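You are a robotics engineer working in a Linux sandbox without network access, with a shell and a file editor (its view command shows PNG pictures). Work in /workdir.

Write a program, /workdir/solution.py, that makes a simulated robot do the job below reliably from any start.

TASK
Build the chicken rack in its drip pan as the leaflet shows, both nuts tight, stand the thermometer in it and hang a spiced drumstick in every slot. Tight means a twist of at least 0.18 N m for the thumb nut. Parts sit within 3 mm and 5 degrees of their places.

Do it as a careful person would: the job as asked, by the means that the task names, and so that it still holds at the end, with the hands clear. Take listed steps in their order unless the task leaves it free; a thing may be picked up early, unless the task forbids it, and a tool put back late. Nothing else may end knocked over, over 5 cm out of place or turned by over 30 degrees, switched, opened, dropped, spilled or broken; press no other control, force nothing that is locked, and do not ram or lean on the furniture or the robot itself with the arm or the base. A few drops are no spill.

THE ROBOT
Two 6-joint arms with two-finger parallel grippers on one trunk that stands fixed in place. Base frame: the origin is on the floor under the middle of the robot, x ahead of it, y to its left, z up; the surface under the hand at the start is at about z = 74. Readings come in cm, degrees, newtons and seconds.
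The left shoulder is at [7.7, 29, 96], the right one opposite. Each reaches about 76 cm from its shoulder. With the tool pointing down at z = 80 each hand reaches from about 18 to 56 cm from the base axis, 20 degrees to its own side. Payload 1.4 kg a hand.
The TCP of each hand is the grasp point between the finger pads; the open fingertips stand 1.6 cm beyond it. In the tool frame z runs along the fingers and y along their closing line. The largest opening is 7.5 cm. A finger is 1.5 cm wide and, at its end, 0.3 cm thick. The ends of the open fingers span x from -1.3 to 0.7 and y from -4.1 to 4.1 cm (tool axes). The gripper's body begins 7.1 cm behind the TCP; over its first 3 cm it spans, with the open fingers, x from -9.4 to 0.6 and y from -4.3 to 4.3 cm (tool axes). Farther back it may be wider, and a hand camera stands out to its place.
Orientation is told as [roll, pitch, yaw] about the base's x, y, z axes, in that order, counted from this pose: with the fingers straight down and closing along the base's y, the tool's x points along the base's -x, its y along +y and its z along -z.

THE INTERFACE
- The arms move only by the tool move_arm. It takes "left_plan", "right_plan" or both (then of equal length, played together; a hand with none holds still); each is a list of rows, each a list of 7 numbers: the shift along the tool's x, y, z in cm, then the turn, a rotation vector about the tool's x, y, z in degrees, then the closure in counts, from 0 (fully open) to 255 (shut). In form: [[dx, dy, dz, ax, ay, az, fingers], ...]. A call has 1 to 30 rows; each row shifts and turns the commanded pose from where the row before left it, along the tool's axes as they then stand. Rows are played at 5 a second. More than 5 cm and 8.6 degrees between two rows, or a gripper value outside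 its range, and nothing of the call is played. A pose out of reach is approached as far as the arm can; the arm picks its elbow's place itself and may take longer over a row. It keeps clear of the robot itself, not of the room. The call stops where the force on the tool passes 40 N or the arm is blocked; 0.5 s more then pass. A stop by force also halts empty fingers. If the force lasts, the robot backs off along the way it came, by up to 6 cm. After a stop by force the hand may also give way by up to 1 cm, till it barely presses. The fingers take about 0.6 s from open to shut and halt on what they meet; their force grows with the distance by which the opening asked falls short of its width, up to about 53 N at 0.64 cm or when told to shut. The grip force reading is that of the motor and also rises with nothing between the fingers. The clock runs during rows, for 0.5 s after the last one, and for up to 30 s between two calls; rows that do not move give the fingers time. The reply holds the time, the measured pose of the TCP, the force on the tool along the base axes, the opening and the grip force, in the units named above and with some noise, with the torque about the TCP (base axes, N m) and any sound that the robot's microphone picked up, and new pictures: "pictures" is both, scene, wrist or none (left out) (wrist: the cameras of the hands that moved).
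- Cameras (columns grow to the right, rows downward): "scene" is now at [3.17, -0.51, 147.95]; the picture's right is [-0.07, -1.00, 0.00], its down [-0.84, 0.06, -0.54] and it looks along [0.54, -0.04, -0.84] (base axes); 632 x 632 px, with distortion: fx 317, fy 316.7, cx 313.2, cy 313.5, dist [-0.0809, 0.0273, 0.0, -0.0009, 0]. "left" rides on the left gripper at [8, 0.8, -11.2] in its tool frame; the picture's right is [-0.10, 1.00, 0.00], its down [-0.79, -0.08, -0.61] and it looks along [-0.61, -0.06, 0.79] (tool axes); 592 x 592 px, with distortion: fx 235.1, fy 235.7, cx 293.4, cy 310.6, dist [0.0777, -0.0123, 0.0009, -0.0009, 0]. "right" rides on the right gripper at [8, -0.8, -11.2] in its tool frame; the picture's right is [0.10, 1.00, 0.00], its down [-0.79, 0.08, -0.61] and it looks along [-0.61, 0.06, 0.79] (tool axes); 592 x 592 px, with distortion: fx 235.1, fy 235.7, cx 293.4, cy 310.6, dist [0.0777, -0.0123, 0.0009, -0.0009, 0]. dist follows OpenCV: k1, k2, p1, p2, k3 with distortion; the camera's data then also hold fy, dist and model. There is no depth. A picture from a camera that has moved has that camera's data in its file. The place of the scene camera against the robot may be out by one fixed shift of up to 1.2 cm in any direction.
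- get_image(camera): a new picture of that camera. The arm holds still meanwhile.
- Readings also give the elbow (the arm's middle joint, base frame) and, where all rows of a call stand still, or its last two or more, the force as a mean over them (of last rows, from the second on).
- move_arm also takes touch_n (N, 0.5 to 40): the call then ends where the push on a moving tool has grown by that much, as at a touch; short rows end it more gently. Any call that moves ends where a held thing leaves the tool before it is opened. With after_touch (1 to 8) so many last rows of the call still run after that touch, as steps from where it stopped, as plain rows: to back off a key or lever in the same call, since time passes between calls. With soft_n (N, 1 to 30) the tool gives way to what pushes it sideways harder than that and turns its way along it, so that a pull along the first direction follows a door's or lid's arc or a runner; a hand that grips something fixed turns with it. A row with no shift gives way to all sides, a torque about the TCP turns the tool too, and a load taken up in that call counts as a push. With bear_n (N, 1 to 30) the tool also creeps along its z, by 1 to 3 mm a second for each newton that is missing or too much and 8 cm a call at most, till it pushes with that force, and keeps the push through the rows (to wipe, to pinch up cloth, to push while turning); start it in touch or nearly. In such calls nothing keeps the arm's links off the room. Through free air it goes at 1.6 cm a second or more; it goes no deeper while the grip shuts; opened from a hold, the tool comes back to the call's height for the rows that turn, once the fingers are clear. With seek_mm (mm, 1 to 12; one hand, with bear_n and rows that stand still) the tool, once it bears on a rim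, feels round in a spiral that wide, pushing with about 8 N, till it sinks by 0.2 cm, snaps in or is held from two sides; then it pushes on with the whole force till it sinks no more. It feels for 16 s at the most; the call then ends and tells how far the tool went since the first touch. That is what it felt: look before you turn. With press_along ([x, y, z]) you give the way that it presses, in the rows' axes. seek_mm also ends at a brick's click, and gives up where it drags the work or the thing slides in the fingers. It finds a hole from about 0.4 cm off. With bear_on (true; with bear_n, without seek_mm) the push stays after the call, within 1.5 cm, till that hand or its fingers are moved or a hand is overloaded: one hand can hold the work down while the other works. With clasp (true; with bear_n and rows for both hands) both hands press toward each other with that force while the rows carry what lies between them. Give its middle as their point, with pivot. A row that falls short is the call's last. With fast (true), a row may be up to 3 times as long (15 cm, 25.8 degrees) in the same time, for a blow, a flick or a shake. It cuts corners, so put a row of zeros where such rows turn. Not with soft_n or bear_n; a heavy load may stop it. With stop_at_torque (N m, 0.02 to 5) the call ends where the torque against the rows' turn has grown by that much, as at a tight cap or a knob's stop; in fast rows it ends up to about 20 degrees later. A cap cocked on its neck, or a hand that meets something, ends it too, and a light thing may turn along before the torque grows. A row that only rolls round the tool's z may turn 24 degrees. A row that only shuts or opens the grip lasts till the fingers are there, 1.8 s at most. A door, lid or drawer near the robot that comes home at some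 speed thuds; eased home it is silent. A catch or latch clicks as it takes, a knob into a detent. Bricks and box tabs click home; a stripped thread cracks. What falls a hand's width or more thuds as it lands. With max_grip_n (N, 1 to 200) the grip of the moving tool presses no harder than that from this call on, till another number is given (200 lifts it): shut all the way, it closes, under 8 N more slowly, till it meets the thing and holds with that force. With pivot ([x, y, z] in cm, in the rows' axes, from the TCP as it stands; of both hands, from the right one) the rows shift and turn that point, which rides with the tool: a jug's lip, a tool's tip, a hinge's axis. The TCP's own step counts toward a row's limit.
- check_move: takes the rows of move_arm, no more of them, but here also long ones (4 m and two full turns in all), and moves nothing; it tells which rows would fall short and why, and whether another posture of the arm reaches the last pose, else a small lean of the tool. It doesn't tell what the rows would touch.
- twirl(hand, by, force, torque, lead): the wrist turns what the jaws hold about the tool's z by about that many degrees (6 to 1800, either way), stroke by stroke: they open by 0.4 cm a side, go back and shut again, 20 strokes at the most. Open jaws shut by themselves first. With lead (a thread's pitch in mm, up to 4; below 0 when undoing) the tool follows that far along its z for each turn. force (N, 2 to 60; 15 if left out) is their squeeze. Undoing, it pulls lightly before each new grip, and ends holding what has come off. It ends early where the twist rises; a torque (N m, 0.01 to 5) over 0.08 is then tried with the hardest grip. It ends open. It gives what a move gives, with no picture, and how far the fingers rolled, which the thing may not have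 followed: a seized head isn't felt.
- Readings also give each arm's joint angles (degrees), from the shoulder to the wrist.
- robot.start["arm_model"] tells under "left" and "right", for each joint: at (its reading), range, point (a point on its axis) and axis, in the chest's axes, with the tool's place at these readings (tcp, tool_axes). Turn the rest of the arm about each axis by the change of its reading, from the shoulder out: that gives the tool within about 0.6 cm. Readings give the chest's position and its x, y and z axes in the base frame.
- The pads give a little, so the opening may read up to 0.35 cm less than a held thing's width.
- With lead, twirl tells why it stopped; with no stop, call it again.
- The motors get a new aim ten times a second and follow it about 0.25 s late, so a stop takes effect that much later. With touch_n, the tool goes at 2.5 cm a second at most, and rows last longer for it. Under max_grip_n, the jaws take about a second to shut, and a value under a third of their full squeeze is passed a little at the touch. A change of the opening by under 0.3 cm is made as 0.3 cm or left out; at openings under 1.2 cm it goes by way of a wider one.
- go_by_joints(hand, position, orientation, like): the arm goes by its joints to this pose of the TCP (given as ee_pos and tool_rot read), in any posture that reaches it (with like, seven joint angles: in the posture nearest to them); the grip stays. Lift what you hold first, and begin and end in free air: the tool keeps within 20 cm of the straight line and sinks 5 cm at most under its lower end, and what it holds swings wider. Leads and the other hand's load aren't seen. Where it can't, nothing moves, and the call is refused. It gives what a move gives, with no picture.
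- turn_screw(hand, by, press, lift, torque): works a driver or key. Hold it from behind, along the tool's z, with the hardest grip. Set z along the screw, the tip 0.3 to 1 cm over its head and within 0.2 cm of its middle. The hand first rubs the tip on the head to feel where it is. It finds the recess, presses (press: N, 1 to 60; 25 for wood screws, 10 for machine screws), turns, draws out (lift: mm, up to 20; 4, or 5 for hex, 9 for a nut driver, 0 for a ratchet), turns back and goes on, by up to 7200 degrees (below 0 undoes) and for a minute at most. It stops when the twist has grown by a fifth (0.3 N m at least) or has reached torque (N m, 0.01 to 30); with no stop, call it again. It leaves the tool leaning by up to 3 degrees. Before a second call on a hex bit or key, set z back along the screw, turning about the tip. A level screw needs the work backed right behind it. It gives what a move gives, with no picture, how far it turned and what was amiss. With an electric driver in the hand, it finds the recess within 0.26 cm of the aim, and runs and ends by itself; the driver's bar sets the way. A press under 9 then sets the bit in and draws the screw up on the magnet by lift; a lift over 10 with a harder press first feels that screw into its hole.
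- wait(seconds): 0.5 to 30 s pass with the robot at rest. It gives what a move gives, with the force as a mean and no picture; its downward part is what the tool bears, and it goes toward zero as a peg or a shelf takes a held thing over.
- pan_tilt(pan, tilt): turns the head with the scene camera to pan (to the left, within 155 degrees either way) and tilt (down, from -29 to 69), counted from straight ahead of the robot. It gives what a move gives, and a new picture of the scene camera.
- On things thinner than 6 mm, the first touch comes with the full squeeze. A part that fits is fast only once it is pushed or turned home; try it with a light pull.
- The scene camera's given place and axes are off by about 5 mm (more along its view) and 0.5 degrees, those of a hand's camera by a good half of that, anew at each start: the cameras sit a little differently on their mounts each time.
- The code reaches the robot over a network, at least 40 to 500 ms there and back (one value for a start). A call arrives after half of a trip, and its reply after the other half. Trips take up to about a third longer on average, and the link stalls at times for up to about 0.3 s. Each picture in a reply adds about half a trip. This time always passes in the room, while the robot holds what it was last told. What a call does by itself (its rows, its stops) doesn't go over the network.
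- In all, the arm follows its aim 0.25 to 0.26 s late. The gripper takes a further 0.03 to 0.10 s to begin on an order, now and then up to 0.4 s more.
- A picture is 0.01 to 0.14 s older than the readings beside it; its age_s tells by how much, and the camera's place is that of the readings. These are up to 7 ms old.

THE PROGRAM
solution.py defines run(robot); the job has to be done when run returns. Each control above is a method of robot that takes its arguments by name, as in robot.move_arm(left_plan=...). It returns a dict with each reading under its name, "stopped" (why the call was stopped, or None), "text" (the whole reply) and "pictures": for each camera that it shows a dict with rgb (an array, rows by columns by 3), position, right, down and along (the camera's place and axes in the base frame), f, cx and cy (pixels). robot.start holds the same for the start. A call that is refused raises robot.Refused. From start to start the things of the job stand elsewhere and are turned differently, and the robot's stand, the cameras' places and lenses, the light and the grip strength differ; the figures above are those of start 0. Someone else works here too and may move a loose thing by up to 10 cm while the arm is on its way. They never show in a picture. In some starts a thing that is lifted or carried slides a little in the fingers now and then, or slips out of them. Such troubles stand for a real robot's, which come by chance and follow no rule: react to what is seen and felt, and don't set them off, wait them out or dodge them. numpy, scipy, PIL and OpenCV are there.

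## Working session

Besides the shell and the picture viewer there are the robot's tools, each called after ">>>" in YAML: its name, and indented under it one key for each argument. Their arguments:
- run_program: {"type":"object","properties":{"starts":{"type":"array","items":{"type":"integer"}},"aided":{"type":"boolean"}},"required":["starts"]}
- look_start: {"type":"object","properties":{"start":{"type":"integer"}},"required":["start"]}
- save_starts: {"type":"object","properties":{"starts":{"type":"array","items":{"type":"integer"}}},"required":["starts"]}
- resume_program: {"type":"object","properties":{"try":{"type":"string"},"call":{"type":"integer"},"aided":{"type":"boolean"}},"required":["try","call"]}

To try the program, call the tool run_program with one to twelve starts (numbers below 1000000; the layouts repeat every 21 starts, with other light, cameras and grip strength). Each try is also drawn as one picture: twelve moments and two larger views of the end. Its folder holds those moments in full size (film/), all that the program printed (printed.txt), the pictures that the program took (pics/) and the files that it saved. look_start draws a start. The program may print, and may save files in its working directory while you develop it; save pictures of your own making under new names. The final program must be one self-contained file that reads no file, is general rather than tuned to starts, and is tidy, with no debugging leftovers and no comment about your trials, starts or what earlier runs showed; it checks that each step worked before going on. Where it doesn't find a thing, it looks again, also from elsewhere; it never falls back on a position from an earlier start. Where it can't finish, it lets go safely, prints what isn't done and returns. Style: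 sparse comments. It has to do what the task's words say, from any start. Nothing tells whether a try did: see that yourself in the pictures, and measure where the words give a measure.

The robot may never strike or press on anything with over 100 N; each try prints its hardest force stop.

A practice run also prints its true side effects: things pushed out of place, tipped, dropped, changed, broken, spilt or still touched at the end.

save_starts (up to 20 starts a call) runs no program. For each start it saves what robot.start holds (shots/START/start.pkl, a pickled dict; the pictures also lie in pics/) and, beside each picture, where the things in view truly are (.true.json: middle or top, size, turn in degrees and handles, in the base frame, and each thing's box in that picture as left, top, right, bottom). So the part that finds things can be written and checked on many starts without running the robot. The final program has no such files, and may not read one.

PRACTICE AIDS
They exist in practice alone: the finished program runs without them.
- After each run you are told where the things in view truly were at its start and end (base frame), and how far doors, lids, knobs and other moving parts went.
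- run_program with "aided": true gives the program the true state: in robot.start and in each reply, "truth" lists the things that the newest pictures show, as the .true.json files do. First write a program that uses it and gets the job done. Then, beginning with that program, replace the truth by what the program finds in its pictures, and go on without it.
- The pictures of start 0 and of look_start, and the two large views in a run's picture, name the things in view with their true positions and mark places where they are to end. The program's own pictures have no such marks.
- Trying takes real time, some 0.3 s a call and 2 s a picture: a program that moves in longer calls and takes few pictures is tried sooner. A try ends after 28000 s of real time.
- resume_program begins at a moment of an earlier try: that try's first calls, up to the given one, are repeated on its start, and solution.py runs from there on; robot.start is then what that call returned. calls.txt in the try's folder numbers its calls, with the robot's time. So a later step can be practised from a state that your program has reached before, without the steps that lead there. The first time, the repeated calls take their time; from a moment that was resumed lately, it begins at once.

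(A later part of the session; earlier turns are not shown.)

>>> run_program:
  starts: [0,1,2,4,5,7,8,10,11,12,14,19]
  aided: true

```text
start 0: the program ran to its end; ended at 2311 s after 1150 calls; force stops 0; side effects: none; picture: runs/029_start0/film.png
truly, at the start (base frame, cm): drip pan middle [49.7, -4.8, 75.0], turned -92.0 degrees; rack upright middle [36.8, -39.0, 82.2], turned -87.0 degrees; rack upright middle [45.5, -37.5, 82.2], turned -61.0 degrees; cross brace middle [44.8, 44.5, 74.6], turned -93.0 degrees; slotted rail middle [59.7, 33.6, 75.0], turned -98.0 degrees; oven thermometer middle [34.4, -49.8, 75.8], turned 75.0 degrees; spiced drumstick middle [36.7, 16.1, 76.5], turned 178.0 degrees; spiced drumstick middle [43.7, 15.8, 76.5], turned 178.0 degrees; spiced drumstick middle [50.7, 15.6, 76.5], turned 178.0 degrees; spiced drumstick middle [57.7, 15.3, 76.5], turned 178.0 degrees; spiced drumstick middle [64.6, 15.0, 76.5], turned 178.0 degrees; spiced drumstick middle [35.9, -22.5, 76.5], turned -2.0 degrees; spiced drumstick middle [42.9, -22.7, 76.5], turned -2.0 degrees; spiced drumstick middle [49.9, -23.0, 76.5], turned -2.0 degrees; spiced drumstick middle [56.8, -23.3, 76.5], turned -2.0 degrees; spiced drumstick middle [63.8, -23.6, 76.5], turned -2.0 degrees
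truly, at the end (base frame, cm): drip pan middle [49.7, -5.4, 75.0], turned -91.0 degrees; rack upright middle [36.3, -5.1, 82.6], turned -92.0 degrees; rack upright middle [63.0, -5.7, 82.6], turned -91.0 degrees; slotted rail middle [49.6, -5.3, 90.2], turned -91.0 degrees; oven thermometer middle [49.7, -5.3, 88.3], turned 136.0 degrees; spiced drumstick middle [54.2, -2.3, 85.0], turned 19.0 degrees; spiced drumstick middle [58.9, -2.4, 85.0], turned 18.0 degrees; spiced drumstick middle [49.8, -2.2, 85.0], turned 7.0 degrees; spiced drumstick middle [45.1, -2.1, 85.0], turned 18.0 degrees; spiced drumstick middle [40.4, -2.0, 85.0], turned 19.0 degrees; spiced drumstick middle [49.7, -8.5, 85.0], turned 162.0 degrees; spiced drumstick middle [58.9, -8.7, 85.0], turned 126.0 degrees; spiced drumstick middle [54.3, -8.6, 85.0], turned 138.0 degrees; spiced drumstick middle [45.1, -8.4, 85.0], turned 162.0 degrees; spiced drumstick middle [40.5, -8.3, 85.0], turned 126.0 degrees; thumb nut middle [36.3, -5.1, 90.4], turned -142.0 degrees
open: 0

start 1: the program ran to its end; ended at 1589 s after 630 calls; force stops 0; side effects: none; picture: runs/029_start1/film.png
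truly, at the start (base frame, cm): drip pan middle [52.9, -3.8, 75.0], turned -91.0 degrees; rack upright middle [38.3, -43.2, 82.2], turned -84.0 degrees; rack upright middle [44.0, -41.0, 82.2], turned -90.0 degrees; cross brace middle [54.1, 44.0, 74.6], turned -76.0 degrees; slotted rail middle [46.7, 32.2, 75.0], turned -94.0 degrees; oven thermometer middle [51.7, -47.4, 75.8], turned 64.0 degrees; spiced drumstick middle [37.5, 14.5, 76.5], turned -178.0 degrees; spiced drumstick middle [44.5, 14.8, 76.5], turned -178.0 degrees; spiced drumstick middle [51.5, 15.1, 76.5], turned -178.0 degrees; spiced drumstick middle [58.4, 15.4, 76.5], turned -178.0 degrees; spiced drumstick middle [65.4, 15.7, 76.5], turned -178.0 degrees; spiced drumstick middle [36.9, -25.7, 76.5], turned 4.0 degrees; spiced drumstick middle [43.9, -25.2, 76.5], turned 4.0 degrees; spiced drumstick middle [50.8, -24.8, 76.5], turned 4.0 degrees; spiced drumstick middle [57.8, -24.3, 76.5], turned 4.0 degrees; spiced drumstick middle [64.8, -23.8, 76.5], turned 4.0 degrees
truly, at the end (base frame, cm): drip pan middle [49.4, -4.9, 75.0], turned -90.0 degrees; rack upright middle [36.0, -5.0, 82.6], turned -90.0 degrees; slotted rail middle [49.4, -4.9, 90.2], turned -90.0 degrees; oven thermometer middle [51.7, -47.4, 75.8], turned 64.0 degrees; spiced drumstick middle [37.5, 14.5, 76.5], turned -178.0 degrees; spiced drumstick middle [44.5, 14.8, 76.5], turned -178.0 degrees; spiced drumstick middle [51.5, 15.1, 76.5], turned -178.0 degrees; spiced drumstick middle [58.4, 15.4, 76.5], turned -178.0 degrees; spiced drumstick middle [65.4, 15.7, 76.5], turned -178.0 degrees; spiced drumstick middle [36.6, -25.8, 76.5], turned 5.0 degrees; spiced drumstick middle [43.9, -25.2, 76.6], turned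 4.0 degrees; spiced drumstick middle [50.8, -24.8, 76.6], turned 4.0 degrees; spiced drumstick middle [57.8, -24.3, 76.6], turned 4.0 degrees; spiced drumstick middle [64.8, -23.8, 76.6], turned 4.0 degrees; thumb nut middle [36.0, -5.0, 90.4], turned 2.0 degrees; thumb nut middle [62.8, -4.9, 91.0], turned 164.0 degrees
open: 12

start 2: the program ran to its end; ended at 1885 s after 1005 calls; force stops 0; side effects: none; picture: runs/029_start2/film.png
truly, at the start (base frame, cm): drip pan middle [38.6, -5.4, 75.0], turned -92.0 degrees; rack upright middle [27.5, -38.2, 82.2], turned -77.0 degrees; rack upright middle [36.4, -46.1, 82.2], turned -78.0 degrees; cross brace middle [34.5, 45.5, 74.6], turned 106.0 degrees; slotted rail middle [39.2, 32.8, 75.0], turned -89.0 degrees; oven thermometer middle [44.4, -35.5, 75.8], turned 157.0 degrees; spiced drumstick middle [24.1, 17.1, 76.5], turned 178.0 degrees; spiced drumstick middle [31.1, 16.9, 76.5], turned 178.0 degrees; spiced drumstick middle [38.1, 16.7, 76.5], turned 178.0 degrees; spiced drumstick middle [45.1, 16.5, 76.5], turned 178.0 degrees; spiced drumstick middle [52.1, 16.2, 76.5], turned 178.0 degrees; spiced drumstick middle [26.5, -22.7, 76.5], turned 0.0 degrees; spiced drumstick middle [33.5, -22.7, 76.5], turned 0.0 degrees; spiced drumstick middle [40.5, -22.7, 76.5], turned 0.0 degrees; spiced drumstick middle [47.5, -22.7, 76.5], turned 0.0 degrees; spiced drumstick middle [54.5, -22.7, 76.5], turned 0.0 degrees
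truly, at the end (base frame, cm): drip pan middle [39.5, -4.2, 75.0], turned -93.0 degrees; rack upright middle [52.9, -4.9, 82.6], turned -93.0 degrees; rack upright middle [26.2, -3.5, 82.6], turned -93.0 degrees; cross brace middle [39.5, -4.2, 76.2], turned 87.0 degrees; slotted rail middle [39.6, -4.1, 90.2], turned -93.0 degrees; oven thermometer middle [39.7, -4.2, 88.3], turned 91.0 degrees; spiced drumstick middle [30.5, -0.2, 85.0], turned -18.0 degrees; spiced drumstick middle [35.1, -0.7, 85.0], turned -29.0 degrees; spiced drumstick middle [44.4, -1.2, 85.0], turned 19.0 degrees; spiced drumstick middle [49.1, -1.5, 85.0], turned 18.0 degrees; spiced drumstick middle [39.8, -1.0, 85.0], turned 7.0 degrees; spiced drumstick middle [39.3, -7.3, 85.0], turned 172.0 degrees; spiced drumstick middle [44.0, -7.5, 85.0], turned 159.0 degrees; spiced drumstick middle [48.6, -7.8, 85.0], turned 147.0 degrees; spiced drumstick middle [30.2, -6.9, 85.0], turned -162.0 degrees; spiced drumstick middle [34.8, -7.1, 85.0], turned 66.0 degrees
open: 0

start 4: the program ran to its end; ended at 1850 s after 1003 calls; force stops 0; side effects: none; picture: runs/029_start4/film.png
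truly, at the start (base frame, cm): drip pan middle [36.1, -5.2, 75.0], turned -80.0 degrees; rack upright middle [22.7, -44.5, 82.2], turned -84.0 degrees; rack upright middle [30.7, -46.0, 82.2], turned -102.0 degrees; cross brace middle [34.9, 41.1, 74.6], turned -91.0 degrees; slotted rail middle [37.6, 29.2, 75.0], turned -87.0 degrees; oven thermometer middle [55.2, -49.7, 75.8], turned -49.0 degrees; spiced drumstick middle [20.0, 14.9, 76.5], turned 179.0 degrees; spiced drumstick middle [27.0, 14.8, 76.5], turned 179.0 degrees; spiced drumstick middle [34.0, 14.6, 76.5], turned 179.0 degrees; spiced drumstick middle [41.0, 14.5, 76.5], turned 179.0 degrees; spiced drumstick middle [48.0, 14.4, 76.5], turned 179.0 degrees; spiced drumstick middle [22.4, -25.7, 76.5], turned -2.0 degrees; spiced drumstick middle [29.4, -25.9, 76.5], turned -2.0 degrees; spiced drumstick middle [36.4, -26.2, 76.5], turned -2.0 degrees; spiced drumstick middle [43.4, -26.5, 76.5], turned -2.0 degrees; spiced drumstick middle [50.4, -26.7, 76.5], turned -2.0 degrees
truly, at the end (base frame, cm): drip pan middle [36.1, -5.1, 75.0], turned -80.0 degrees; rack upright middle [22.9, -7.3, 82.6], turned -80.0 degrees; rack upright middle [49.3, -2.8, 82.6], turned -81.0 degrees; cross brace middle [36.1, -5.1, 76.2], turned -80.0 degrees; slotted rail middle [36.1, -5.1, 90.2], turned -81.0 degrees; oven thermometer middle [35.9, -5.1, 88.3], turned 57.0 degrees; spiced drumstick middle [20.0, 14.9, 76.5], turned 179.0 degrees; spiced drumstick middle [35.4, -2.0, 85.0], turned -6.0 degrees; spiced drumstick middle [40.0, -1.2, 85.0], turned -18.0 degrees; spiced drumstick middle [27.4, -9.7, 85.0], turned 7.0 degrees; spiced drumstick middle [44.7, -0.5, 85.0], turned 18.0 degrees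; spiced drumstick middle [22.4, -25.7, 76.5], turned -2.0 degrees; spiced drumstick middle [41.0, -7.5, 85.0], turned 161.0 degrees; spiced drumstick middle [45.7, -6.7, 85.0], turned 162.0 degrees; spiced drumstick middle [36.5, -8.2, 85.0], turned 174.0 degrees; spiced drumstick middle [31.9, -9.0, 85.0], turned 12.0 degrees
open: 2

start 5: the program ran to its end; ended at 487 s after 221 calls; force stops 0; side effects: none; picture: runs/029_start5/film.png
truly, at the start (base frame, cm): drip pan middle [52.7, -2.4, 75.0], turned -90.0 degrees; rack upright middle [36.1, -40.2, 82.2], turned -79.0 degrees; rack upright middle [51.5, -38.9, 82.2], turned -113.0 degrees; cross brace middle [52.6, 44.3, 74.6], turned -104.0 degrees; slotted rail middle [49.0, 32.7, 75.0], turned -89.0 degrees; oven thermometer middle [69.1, -44.7, 75.8], turned 134.0 degrees; spiced drumstick middle [36.9, 16.6, 76.5], turned -177.0 degrees; spiced drumstick middle [43.8, 16.9, 76.5], turned -177.0 degrees; spiced drumstick middle [50.8, 17.2, 76.5], turned -177.0 degrees; spiced drumstick middle [57.8, 17.5, 76.5], turned -177.0 degrees; spiced drumstick middle [64.8, 17.8, 76.5], turned -177.0 degrees; spiced drumstick middle [35.5, -24.9, 76.5], turned 3.0 degrees; spiced drumstick middle [42.4, -24.6, 76.5], turned 3.0 degrees; spiced drumstick middle [49.4, -24.2, 76.5], turned 3.0 degrees; spiced drumstick middle [56.4, -23.9, 76.5], turned 3.0 degrees; spiced drumstick middle [63.4, -23.5, 76.5], turned 3.0 degrees
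truly, at the end (base frame, cm): drip pan middle [49.0, -3.3, 75.0], turned -89.0 degrees; rack upright middle [35.6, -3.5, 82.6], turned -89.0 degrees; rack upright middle [62.4, -3.1, 82.6], turned -89.0 degrees; cross brace middle [49.0, -3.3, 76.9], turned -89.0 degrees; slotted rail middle [49.0, 32.7, 75.0], turned -89.0 degrees; oven thermometer middle [69.1, -44.7, 75.8], turned 134.0 degrees; spiced drumstick middle [36.9, 16.6, 76.5], turned -177.0 degrees; spiced drumstick middle [43.8, 16.9, 76.5], turned -177.0 degrees; spiced drumstick middle [50.8, 17.2, 76.5], turned -177.0 degrees; spiced drumstick middle [57.8, 17.5, 76.5], turned -177.0 degrees; spiced drumstick middle [64.8, 17.8, 76.5], turned -177.0 degrees; spiced drumstick middle [35.5, -25.0, 76.5], turned 3.0 degrees; spiced drumstick middle [42.4, -24.6, 76.5], turned 3.0 degrees; spiced drumstick middle [49.4, -24.2, 76.5], turned 3.0 degrees; spiced drumstick middle [56.4, -23.9, 76.5], turned 3.0 degrees; spiced drumstick middle [63.4, -23.5, 76.5], turned 3.0 degrees
open: 15

start 7: the program ran to its end; ended at 1704 s after 899 calls; force stops 0; side effects: none; picture: runs/029_start7/film.png
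truly, at the start (base frame, cm): drip pan middle [41.0, -2.2, 75.0], turned 98.0 degrees; rack upright middle [25.9, -44.6, 82.2], turned -115.0 degrees; rack upright middle [38.8, -41.1, 82.2], turned -103.0 degrees; cross brace middle [50.2, 44.7, 74.6], turned -77.0 degrees; slotted rail middle [48.3, 33.0, 75.0], turned -93.0 degrees; oven thermometer middle [61.8, -41.9, 75.8], turned 28.0 degrees; spiced drumstick middle [25.9, 17.3, 76.5], turned -178.0 degrees; spiced drumstick middle [32.9, 17.6, 76.5], turned -178.0 degrees; spiced drumstick middle [39.9, 17.8, 76.5], turned -178.0 degrees; spiced drumstick middle [46.9, 18.0, 76.5], turned -178.0 degrees; spiced drumstick middle [53.9, 18.2, 76.5], turned -178.0 degrees; spiced drumstick middle [24.7, -25.1, 76.5], turned 1.0 degrees; spiced drumstick middle [31.7, -24.9, 76.5], turned 1.0 degrees; spiced drumstick middle [38.7, -24.7, 76.5], turned 1.0 degrees; spiced drumstick middle [45.7, -24.6, 76.5], turned 1.0 degrees; spiced drumstick middle [52.7, -24.4, 76.5], turned 1.0 degrees
truly, at the end (base frame, cm): drip pan middle [40.9, -2.2, 75.0], turned 98.0 degrees; rack upright middle [27.7, -4.0, 82.6], turned 98.0 degrees; cross brace middle [40.9, -2.2, 76.2], turned -82.0 degrees; slotted rail middle [40.9, -2.1, 90.2], turned -82.0 degrees; oven thermometer middle [40.9, -2.1, 88.3], turned 147.0 degrees; spiced drumstick middle [31.2, -0.3, 85.0], turned -30.0 degrees; spiced drumstick middle [35.8, 0.3, 85.0], turned 90.0 degrees; spiced drumstick middle [49.5, 2.3, 85.0], turned 30.0 degrees; spiced drumstick middle [45.0, 1.6, 85.0], turned 18.0 degrees; spiced drumstick middle [40.4, 1.0, 85.0], turned 6.0 degrees; spiced drumstick middle [41.2, -5.3, 85.0], turned 173.0 degrees;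 spiced drumstick middle [45.8, -4.6, 85.0], turned 161.0 degrees; spiced drumstick middle [50.3, -4.2, 85.0], turned 148.0 degrees; spiced drumstick middle [36.6, -5.9, 85.0], turned 173.0 degrees; spiced drumstick middle [32.1, -6.6, 85.0], turned -163.0 degrees; thumb nut middle [54.1, -0.3, 90.4], turned 70.0 degrees
open: 0

start 8: the program ran to its end; ended at 1675 s after 891 calls; force stops 0; side effects: none; picture: runs/029_start8/film.png
truly, at the start (base frame, cm): drip pan middle [42.4, -2.9, 75.0], turned -89.0 degrees; rack upright middle [26.4, -38.2, 82.2], turned -60.0 degrees; rack upright middle [35.8, -42.4, 82.2], turned -91.0 degrees; cross brace middle [36.3, 43.1, 74.6], turned -86.0 degrees; slotted rail middle [49.3, 32.5, 75.0], turned -93.0 degrees; oven thermometer middle [50.7, -49.3, 75.8], turned 116.0 degrees; spiced drumstick middle [27.9, 14.7, 76.5], turned -179.0 degrees; spiced drumstick middle [34.9, 14.8, 76.5], turned -179.0 degrees; spiced drumstick middle [41.9, 14.9, 76.5], turned -179.0 degrees; spiced drumstick middle [48.9, 15.1, 76.5], turned -179.0 degrees; spiced drumstick middle [55.9, 15.2, 76.5], turned -179.0 degrees; spiced drumstick middle [24.0, -22.3, 76.5], turned 1.0 degrees; spiced drumstick middle [31.0, -22.1, 76.5], turned 1.0 degrees; spiced drumstick middle [38.0, -21.9, 76.5], turned 1.0 degrees; spiced drumstick middle [45.0, -21.7, 76.5], turned 1.0 degrees; spiced drumstick middle [52.0, -21.6, 76.5], turned 1.0 degrees
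truly, at the end (base frame, cm): drip pan middle [42.3, -3.0, 75.0], turned -89.0 degrees; rack upright middle [29.0, -3.3, 82.6], turned -89.0 degrees; cross brace middle [42.3, -3.0, 76.2], turned -89.0 degrees; slotted rail middle [42.3, -2.9, 90.2], turned -88.0 degrees; oven thermometer middle [42.3, -2.8, 88.3], turned 116.0 degrees; spiced drumstick middle [32.9, 0.0, 85.0], turned -30.0 degrees; spiced drumstick middle [37.5, 0.2, 85.0], turned 6.0 degrees; spiced drumstick middle [42.2, 0.2, 85.0], turned 6.0 degrees; spiced drumstick middle [46.9, 0.4, 85.0], turned 18.0 degrees; spiced drumstick middle [51.5, 0.5, 85.0], turned 30.0 degrees; spiced drumstick middle [42.4, -6.1, 85.0], turned 173.0 degrees; spiced drumstick middle [47.1, -5.9, 85.0], turned 138.0 degrees; spiced drumstick middle [51.7, -5.8, 85.0], turned 149.0 degrees; spiced drumstick middle [37.7, -6.2, 85.0], turned 173.0 degrees; spiced drumstick middle [33.1, -6.3, 85.0], turned -163.0 degrees; thumb nut middle [29.0, -3.3, 90.4], turned 149.0 degrees
open: 0

start 10: the program ran to its end; ended at 2141 s after 1130 calls; force stops 0; side effects: none; picture: runs/029_start10/film.png
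truly, at the start (base frame, cm): drip pan middle [56.2, -2.6, 75.0], turned -86.0 degrees; rack upright middle [43.1, -46.0, 82.2], turned -79.0 degrees; rack upright middle [57.2, -46.1, 82.2], turned -81.0 degrees; cross brace middle [51.0, 46.0, 74.6], turned -98.0 degrees; slotted rail middle [54.0, 35.0, 75.0], turned -94.0 degrees; oven thermometer middle [75.2, -35.5, 75.8], turned 24.0 degrees; spiced drumstick middle [42.1, 18.8, 76.5], turned 178.0 degrees; spiced drumstick middle [49.1, 18.6, 76.5], turned 178.0 degrees; spiced drumstick middle [56.1, 18.4, 76.5], turned 178.0 degrees; spiced drumstick middle [63.1, 18.2, 76.5], turned 178.0 degrees; spiced drumstick middle [70.1, 18.1, 76.5], turned 178.0 degrees; spiced drumstick middle [40.9, -22.0, 76.5], turned 0.0 degrees; spiced drumstick middle [47.9, -22.0, 76.5], turned 0.0 degrees; spiced drumstick middle [54.9, -22.0, 76.5], turned 0.0 degrees; spiced drumstick middle [61.9, -22.0, 76.5], turned 0.0 degrees; spiced drumstick middle [68.9, -22.0, 76.5], turned 0.0 degrees
truly, at the end (base frame, cm): drip pan middle [52.7, -6.4, 75.0], turned -72.0 degrees; rack upright middle [65.4, -2.3, 82.6], turned -72.0 degrees; rack upright middle [39.9, -10.6, 82.6], turned -73.0 degrees; cross brace middle [52.8, -6.4, 76.2], turned -72.0 degrees; slotted rail middle [52.6, -6.4, 90.2], turned -72.0 degrees; oven thermometer middle [52.7, -6.4, 88.3], turned 123.0 degrees; spiced drumstick middle [60.4, -0.4, 85.0], turned 31.0 degrees; spiced drumstick middle [56.1, -2.0, 85.0], turned 18.0 degrees; spiced drumstick middle [51.7, -3.4, 85.0], turned 19.0 degrees; spiced drumstick middle [47.3, -4.8, 85.0], turned 18.0 degrees; spiced drumstick middle [42.9, -6.2, 85.0], turned 7.0 degrees; spiced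 drumstick middle [62.4, -6.6, 85.0], turned 138.0 degrees; spiced drumstick middle [57.9, -8.0, 85.0], turned 150.0 degrees; spiced drumstick middle [53.6, -9.4, 85.0], turned 163.0 degrees; spiced drumstick middle [49.2, -10.8, 85.0], turned 150.0 degrees; spiced drumstick middle [44.7, -12.3, 85.0], turned -174.0 degrees
open: 0

start 11: the program ran to its end; ended at 1031 s after 534 calls; force stops 0; side effects: none; picture: runs/029_start11/film.png
truly, at the start (base frame, cm): drip pan middle [46.7, -2.4, 75.0], turned -91.0 degrees; rack upright middle [32.1, -36.5, 82.2], turned -68.0 degrees; rack upright middle [42.8, -38.5, 82.2], turned -83.0 degrees; cross brace middle [40.6, 44.3, 74.6], turned -93.0 degrees; slotted rail middle [43.8, 33.8, 75.0], turned -86.0 degrees; oven thermometer middle [67.5, -39.6, 75.8], turned -35.0 degrees; spiced drumstick middle [32.6, 18.1, 76.5], turned 176.0 degrees; spiced drumstick middle [39.6, 17.7, 76.5], turned 176.0 degrees; spiced drumstick middle [46.6, 17.2, 76.5], turned 176.0 degrees; spiced drumstick middle [53.6, 16.8, 76.5], turned 176.0 degrees; spiced drumstick middle [60.5, 16.4, 76.5], turned 176.0 degrees; spiced drumstick middle [32.8, -22.7, 76.5], turned 6.0 degrees; spiced drumstick middle [39.8, -22.0, 76.5], turned 6.0 degrees; spiced drumstick middle [46.7, -21.2, 76.5], turned 6.0 degrees; spiced drumstick middle [53.7, -20.4, 76.5], turned 6.0 degrees; spiced drumstick middle [60.6, -19.6, 76.5], turned 6.0 degrees
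truly, at the end (base frame, cm): drip pan middle [46.7, -2.4, 75.0], turned -91.0 degrees; rack upright middle [33.3, -2.3, 82.6], turned 89.0 degrees; rack upright middle [60.1, -2.6, 82.6], turned -91.0 degrees; cross brace middle [46.7, -2.5, 76.2], turned -91.0 degrees; slotted rail middle [46.6, -2.4, 90.2], turned -90.0 degrees; oven thermometer middle [67.5, -39.6, 75.8], turned -35.0 degrees; spiced drumstick middle [32.6, 18.1, 76.5], turned 176.0 degrees; spiced drumstick middle [39.6, 17.7, 76.5], turned 176.0 degrees; spiced drumstick middle [46.6, 17.2, 76.5], turned 176.0 degrees; spiced drumstick middle [53.6, 16.8, 76.5], turned 176.0 degrees; spiced drumstick middle [60.5, 16.4, 76.5], turned 176.0 degrees; spiced drumstick middle [32.8, -22.7, 76.5], turned 6.0 degrees; spiced drumstick middle [39.8, -22.0, 76.5], turned 6.0 degrees; spiced drumstick middle [46.7, -21.2, 76.5], turned 6.0 degrees; spiced drumstick middle [53.7, -20.4, 76.5], turned 6.0 degrees; spiced drumstick middle [60.6, -19.6, 76.5], turned 6.0 degrees
open: 12

start 12: the program ran to its end; ended at 2006 s after 873 calls; force stops 0; side effects: none; picture: runs/029_start12/film.png
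truly, at the start (base frame, cm): drip pan middle [38.7, -1.9, 75.0], turned 88.0 degrees; rack upright middle [25.0, -39.5, 82.2], turned -75.0 degrees; rack upright middle [33.5, -40.3, 82.2], turned -87.0 degrees; cross brace middle [43.5, 43.1, 74.6], turned -87.0 degrees; slotted rail middle [41.7, 33.4, 75.0], turned -97.0 degrees; oven thermometer middle [41.4, -47.4, 75.8], turned -134.0 degrees; spiced drumstick middle [28.1, 16.3, 76.5], turned -180.0 degrees; spiced drumstick middle [35.1, 16.3, 76.5], turned -180.0 degrees; spiced drumstick middle [42.1, 16.3, 76.5], turned -180.0 degrees; spiced drumstick middle [49.1, 16.3, 76.5], turned -180.0 degrees; spiced drumstick middle [56.1, 16.3, 76.5], turned -180.0 degrees; spiced drumstick middle [28.1, -22.8, 76.5], turned 3.0 degrees; spiced drumstick middle [35.1, -22.5, 76.5], turned 3.0 degrees; spiced drumstick middle [42.1, -22.2, 76.5], turned 3.0 degrees; spiced drumstick middle [49.1, -21.8, 76.5], turned 3.0 degrees; spiced drumstick middle [56.1, -21.5, 76.5], turned 3.0 degrees
truly, at the end (base frame, cm): drip pan middle [38.6, -1.9, 75.0], turned 88.0 degrees; rack upright middle [25.3, -1.4, 82.6], turned -92.0 degrees; rack upright middle [52.0, -2.3, 82.6], turned -92.0 degrees; cross brace middle [38.6, -1.9, 76.2], turned -92.0 degrees; slotted rail middle [38.6, -1.8, 90.2], turned -92.0 degrees; oven thermometer middle [38.7, -1.8, 88.3], turned 117.0 degrees; spiced drumstick middle [29.5, 1.8, 85.0], turned -30.0 degrees; spiced drumstick middle [38.7, 1.4, 85.0], turned 7.0 degrees; spiced drumstick middle [43.2, 1.2, 85.0], turned 18.0 degrees; spiced drumstick middle [34.1, 1.5, 85.0], turned -18.0 degrees; spiced drumstick middle [47.9, 1.1, 85.0], turned 19.0 degrees; spiced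 drumstick middle [43.3, -5.1, 85.0], turned 150.0 degrees; spiced drumstick middle [47.8, -5.2, 85.0], turned 150.0 degrees; spiced drumstick middle [38.4, -5.0, 85.0], turned -162.0 degrees; spiced drumstick middle [29.2, -4.7, 85.0], turned -162.0 degrees; spiced drumstick middle [33.8, -4.8, 85.0], turned -174.0 degrees
open: 0

start 14: the program ran to its end; ended at 1459 s after 698 calls; force stops 0; side effects: none; picture: runs/029_start14/film.png
truly, at the start (base frame, cm): drip pan middle [42.6, -1.2, 75.0], turned -90.0 degrees; rack upright middle [26.2, -37.5, 82.2], turned -87.0 degrees; rack upright middle [33.8, -37.6, 82.2], turned -103.0 degrees; cross brace middle [37.4, 45.6, 74.6], turned 87.0 degrees; slotted rail middle [38.1, 34.2, 75.0], turned -103.0 degrees; oven thermometer middle [56.3, -34.0, 75.8], turned 77.0 degrees; spiced drumstick middle [26.6, 17.3, 76.5], turned 180.0 degrees; spiced drumstick middle [33.6, 17.3, 76.5], turned 180.0 degrees; spiced drumstick middle [40.6, 17.2, 76.5], turned 180.0 degrees; spiced drumstick middle [47.6, 17.2, 76.5], turned 180.0 degrees; spiced drumstick middle [54.6, 17.2, 76.5], turned 180.0 degrees; spiced drumstick middle [27.8, -23.4, 76.5], turned 5.0 degrees; spiced drumstick middle [34.7, -22.7, 76.5], turned 5.0 degrees; spiced drumstick middle [41.7, -22.1, 76.5], turned 5.0 degrees; spiced drumstick middle [48.7, -21.4, 76.5], turned 5.0 degrees; spiced drumstick middle [55.7, -20.8, 76.5], turned 5.0 degrees
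truly, at the end (base frame, cm): drip pan middle [42.6, -1.2, 75.0], turned -90.0 degrees; rack upright middle [56.0, -1.3, 82.6], turned -91.0 degrees; rack upright middle [29.2, -1.2, 82.6], turned -91.0 degrees; cross brace middle [42.6, -1.3, 76.2], turned 90.0 degrees; slotted rail middle [42.6, -1.2, 90.2], turned -90.0 degrees; oven thermometer middle [56.3, -34.0, 75.8], turned 77.0 degrees; spiced drumstick middle [26.6, 17.3, 76.5], turned 180.0 degrees; spiced drumstick middle [33.6, 17.3, 76.5], turned 180.0 degrees; spiced drumstick middle [40.6, 17.2, 76.5], turned 180.0 degrees; spiced drumstick middle [47.6, 17.2, 76.5], turned 180.0 degrees; spiced drumstick middle [54.6, 17.2, 76.5], turned 180.0 degrees; spiced drumstick middle [27.8, -23.4, 76.5], turned 5.0 degrees; spiced drumstick middle [34.7, -22.7, 76.5], turned 5.0 degrees; spiced drumstick middle [41.7, -22.1, 76.5], turned 5.0 degrees; spiced drumstick middle [48.7, -21.4, 76.5], turned 5.0 degrees; spiced drumstick middle [55.7, -20.8, 76.5], turned 5.0 degrees
open: 12

start 19: the program ran to its end; ended at 1573 s after 764 calls; force stops 0; side effects: none; picture: runs/029_start19/film.png
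truly, at the start (base frame, cm): drip pan middle [38.5, -2.6, 75.0], turned -83.0 degrees; rack upright middle [25.2, -41.5, 82.2], turned -89.0 degrees; rack upright middle [33.6, -45.6, 82.2], turned -88.0 degrees; cross brace middle [41.8, 44.8, 74.6], turned 69.0 degrees; slotted rail middle [41.0, 31.9, 75.0], turned -86.0 degrees; oven thermometer middle [34.6, -35.4, 75.8], turned 77.0 degrees; spiced drumstick middle [24.8, 16.7, 76.5], turned 180.0 degrees; spiced drumstick middle [31.8, 16.6, 76.5], turned 180.0 degrees; spiced drumstick middle [38.8, 16.6, 76.5], turned 180.0 degrees; spiced drumstick middle [45.8, 16.5, 76.5], turned 180.0 degrees; spiced drumstick middle [52.8, 16.5, 76.5], turned 180.0 degrees; spiced drumstick middle [27.0, -22.4, 76.5], turned 1.0 degrees; spiced drumstick middle [34.0, -22.3, 76.5], turned 1.0 degrees; spiced drumstick middle [41.0, -22.2, 76.5], turned 1.0 degrees; spiced drumstick middle [48.0, -22.2, 76.5], turned 1.0 degrees; spiced drumstick middle [55.0, -22.1, 76.5], turned 1.0 degrees
truly, at the end (base frame, cm): drip pan middle [38.5, -2.6, 75.0], turned -83.0 degrees; rack upright middle [25.2, -4.3, 82.6], turned -84.0 degrees; rack upright middle [51.8, -1.1, 82.6], turned -83.0 degrees; slotted rail middle [38.4, -2.7, 90.2], turned -83.0 degrees; oven thermometer middle [34.6, -35.4, 75.8], turned 77.0 degrees; spiced drumstick middle [24.8, 16.7, 76.5], turned 180.0 degrees; spiced drumstick middle [31.8, 16.6, 76.5], turned 180.0 degrees; spiced drumstick middle [38.8, 16.6, 76.5], turned 180.0 degrees; spiced drumstick middle [45.8, 16.5, 76.5], turned 180.0 degrees; spiced drumstick middle [52.8, 16.5, 76.5], turned 180.0 degrees; spiced drumstick middle [27.0, -22.4, 76.5], turned 1.0 degrees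; spiced drumstick middle [34.0, -22.3, 76.5], turned 1.0 degrees; spiced drumstick middle [41.0, -22.2, 76.5], turned 1.0 degrees; spiced drumstick middle [48.0, -22.2, 76.5], turned 1.0 degrees; spiced drumstick middle [55.0, -22.1, 76.5], turned 1.0 degrees; thumb nut middle [51.8, -1.1, 90.9], turned 175.0 degrees
open: 12
```

```bash
cd /workdir && ls && wc -l src/* && python v/sum.py '029_start*' | head -250
```

```text
ed.py
mk.sh
old
pics
runs
shots
solution.py
src
start0
v
x
    92 src/a_geom.py
   144 src/b_shape.py
   173 src/c_parts.py
   117 src/d_arm.py
   115 src/e_vision.py
   458 src/f_world.py
   173 src/g_find.py
   256 src/h_motion.py
   116 src/i_grasp.py
   151 src/j_look.py
   217 src/k_carry.py
   393 src/l_job.py
  2405 total

== 029_start0
  26 far upright: os S-0.5 L0.06
  58 near upright: o S-0.6 L0.07
  95 brace: DETOUR o o o S-0.7 o L0.05
  187 rail: o o S-0.4 o o o o o os S-1.6 L0.11
  277 near nut: o o o S-0.4 L0.05 TIGHT 2183 0.34 9
  415 far nut: o o o o S-0.5 L0.10 TIGHT 2192 0.42 45
  805 thermometer: o o S-0.6 L0.09
  843 d1: L0.16 | 868 d2: L0.12 | 893 d3: L0.10 | 917 d4: L0.12 | 942 d5: DETOUR L0.17
  990 d6: L0.07 | 1015 d7: L0.09 | 1041 d8: L0.06 | 1068 d9: L0.24 | 1098 d10: DETOUR L0.00
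 END 1150 0 open, sim 1998 wall 3136
== 029_start1
  24 far upright: o os S-0.6 L0.07
  78 near upright: o S-0.7 L0.06
  113 brace: os S-0.7 o L0.15
  163 rail: o S-0.4 o o S-0.4 L0.14
  212 near nut: o o o S-0.5 L0.03 TIGHT 2174 0.40 9
  346 far nut: o o o S-0.5 L0.06 !!403 the fingers missed the nut 
  443 far nut: !!454 the fingers missed the nut  !!524 the nut cannot be found 
  524 far nut: !!578 the nut cannot be found 
  578 far nut: !!628 the nut cannot be found 
 END 630 12 open, sim 1523 wall 1893
== 029_start2
  21 far upright: o o S-0.6 L0.10
  64 near upright: o S-0.6 L0.07
  107 brace: os S-0.3 o L0.06
  157 rail: o o S-0.5 o S-0.5 L0.10
  204 near nut: o o o S-0.5 L0.06 TIGHT 2190 0.35 9
  337 far nut: o o os S-0.7 L0.10 !!522  13 (right hand): the arm was blocked (hand on something outside)  !!522 that is beyond the reach of the right arm  !!522 that is beyond the reach of the right arm 
  522 far nut: !!528 the pan is not where it was 
  540 far nut: TIGHT 2213 0.30 3
  596 thermometer: !!606  8 (right hand): the held thing left the tool 
  620 thermometer: o S-0.5 L0.14
  659 d1: L0.04 | 687 d2: L0.01 | 711 d3: L0.08 | 735 d4: DETOUR !!780 the drumstick did not go into its slot  | 783 d4: L0.08 | 794 d5: DETOUR L0.07
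  837 d6: L0.24 | 863 d7: L0.16 | 889 d8: L0.07 | 918 d9: L0.09 | 943 d10: DETOUR !!965 that is beyond the reach of the right arm  | 966 d10: L0.22
 END 1005 0 open, sim 1837 wall 2781
== 029_start4
  23 far upright: o o S-0.6 L0.07
  61 near upright: os o S-0.6 L0.07
  106 brace: os S-0.8 o L0.09
  157 rail: o o S-0.7 o o S-0.4 L0.12
  205 near nut: o o o S-0.5 L0.07 TIGHT 2188 0.43 9
  341 far nut: DETOUR !!359 out of reach 
  360 far nut: o o o os S-0.3 o o os S-0.2 o o os o os o os S-0.5 L0.10 TIGHT 2195 0.39 18
  634 thermometer: !!639 the thermometer is not where it was 
  650 thermometer: o o S-0.5 L0.10
  696 d1: L0.02 | 722 d2: L0.04 | 746 d3: L0.06 | 771 d4: DETOUR L0.61 !!819 the drumstick does not hang right  | 819 d4: L0.10 | 846 d5: !!868 the drumstick did not go into its slot  | 871 d5: !!878 the drumstick did not go into its slot  | 881 d5: L0.06
  895 d6: L0.05 | 918 d7: L0.08 | 942 d8: L0.15 | 966 d9: DETOUR !!971 the drumstick is not where it was  | 982 d9: DETOUR !!990 out of reach  | 990 d9: DETOUR !!994 out of reach  | 994 d9: DETOUR !!999 out of reach 
 END 1003 2 open, sim 1850 wall 2695
== 029_start5
  23 far upright: o o S-0.7 L0.05
  75 near upright: o o S-0.5 L0.03
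  115 brace: o S-0.8 o !!155  9 (left hand): the held thing left the tool 
  160 brace: !!170 the brace is not where it was 
  217 brace: !!217 there is no grip on the brace 
  217 brace: !!217 there is no grip on the brace 
 END 221 15 open, sim 487 wall 591
== 029_start7
  24 far upright: o o S-0.6 L0.09
  65 near upright: o S-0.6 L0.04
  98 brace: os S0.3 o o S-1.1 o L0.21
  161 rail: o S-0.5 o o S-0.5 L0.08
  210 near nut: o o o S-0.5 L0.05 TIGHT 2188 0.36 9
  344 far nut: o o o S-0.5 L0.08 TIGHT 2183 0.38 20
  546 thermometer: DETOUR o o S-0.4 L0.09
  610 d1: L0.07 | 640 d2: L0.10 | 664 d3: L0.04 | 690 d4: L0.11 | 719 d5: DETOUR L0.04
  772 d6: L0.06 | 795 d7: L0.04 | 820 d8: L0.05 | 846 d9: L0.06 | 872 d10: L0.07
 END 899 0 open, sim 1470 wall 2449
== 029_start8
  22 far upright: o S-0.7 L0.09
  53 near upright: o S-0.6 L0.06
  85 brace: os S-0.7 o L0.23
  135 rail: o o o S-0.5 o S-0.6 L0.11
  190 near nut: o o os S-0.8 L0.05 TIGHT 2157 0.35 9
  314 far nut: o o o S-0.5 L0.08 TIGHT 2176 0.42 21
  524 thermometer: DETOUR o o S-0.5 L0.11
  595 d1: L0.07 | 629 d2: L0.11 | 658 d3: L0.02 | 685 d4: L0.08 | 712 d5: DETOUR L0.07
  766 d6: L0.19 | 792 d7: L0.20 | 816 d8: L0.02 | 840 d9: L0.04 | 862 d10: L0.12
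 END 891 0 open, sim 1441 wall 2370
== 029_start10
  21 far upright: o o S-0.5 L0.06
  74 near upright: o o S-0.5 L0.09
  114 brace: o S-0.4 o L0.03
  162 rail: o o S-0.6 o o S-0.6 L0.13
  213 near nut: o o o S-0.6 L0.05 TIGHT 2172 0.34 9 !!343 that is beyond the reach of the right arm 
  344 near nut: TIGHT 2191 0.40 0
  355 far nut: o o o os S-0.6 L0.05 TIGHT 2217 0.41 54
  707 thermometer: DETOUR o S-0.6 L0.07
  765 d1: L0.10 | 793 d2: L0.06 | 816 d3: !!820 that is beyond the reach of the right arm  | 820 d3: L0.04 | 849 d4: DETOUR L0.06 | 893 d5: DETOUR !!906 that is beyond the reach of the right arm  | 907 d5: L0.08
  945 d6: L0.13 | 971 d7: L0.16 | 995 d8: L0.11 | 1021 d9: DETOUR L0.05 | 1076 d10: DETOUR L0.06
 END 1130 0 open, sim 1802 wall 3222
== 029_start11
  25 far upright: o S-0.7 L0.09
  60 near upright: o o S-0.4 L0.07
  100 brace: o os S-0.7 o L0.07
  160 rail: o o o S-0.6 o o S-0.4 L0.12
  218 near nut: o o o S-0.4 L0.04 TIGHT 2198 0.43 9
  357 far nut: o o o o os o os o os o os S-0.3 o o os S-0.7 L0.07 !!503 the fingers missed the nut 
  532 far nut: !!532 there is no grip on the nut 
  532 far nut: !!532 there is no grip on the nut 
  532 far nut: !!532 there is no grip on the nut 
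 END 534 12 open, sim 1030 wall 1449
== 029_start12
  24 far upright: o o S-0.7 L0.04
  62 near upright: o S-0.6 L0.08
  96 brace: o S-0.7 o L0.08
  145 rail: o S-0.4 o o S-0.8 L0.11
  189 near nut: o o os S-0.6 L0.07 TIGHT 2160 0.37 9
  319 far nut: o o o S-0.6 L0.07 TIGHT 2209 0.35 17
  523 thermometer: DETOUR o S-0.7 L0.12
  590 d1: L0.08 | 616 d2: L0.17 | 641 d3: L0.04 | 667 d4: L0.09 | 694 d5: DETOUR L0.14
  737 d6: L0.05 | 764 d7: L0.04 | 791 d8: L0.02 | 817 d9: L0.07 | 846 d10: L0.14
 END 873 0 open, sim 1703 wall 2744
== 029_start14
  25 far upright: os o o S-0.7 L0.20
  72 near upright: o S-0.7 L0.08
  105 brace: o S-0.5 o L0.09
  158 rail: o o S-0.6 o S-0.5 L0.08
  211 near nut: o o o S-0.6 L0.06 TIGHT 2190 0.39 9
  354 far nut: o o o S-0.5 L0.05 !!443 the fingers missed the nut  !!524 the nut cannot be found 
  524 far nut: !!580 the nut cannot be found 
  580 far nut: !!647 the nut cannot be found 
  647 far nut: !!696 the nut cannot be found 
 END 698 12 open, sim 1405 wall 1800
== 029_start19
  23 far upright: o o o S-0.8 L0.09
  64 near upright: o o S-0.6 L0.06
  104 brace: o os S1.5 o o o S-0.6 o L0.93 L0.99 !!184 the brace does not sit right 
  184 brace: os S-0.6 o L0.11
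  224 rail: o o S-0.3 o S-0.6 L0.14
  276 near nut: o o o S-0.5 L0.05 TIGHT 2193 0.37 9
  417 far nut: o o os S-0.5 L0.14 !!497 the fingers missed the nut  !!581 the nut cannot be found 
  581 far nut: !!638 the nut cannot be found 
  638 far nut: !!699 the nut cannot be found 
  699 far nut: !!763 the nut cannot be found 
 END 764 12 open, sim 1499 wall 1998
```

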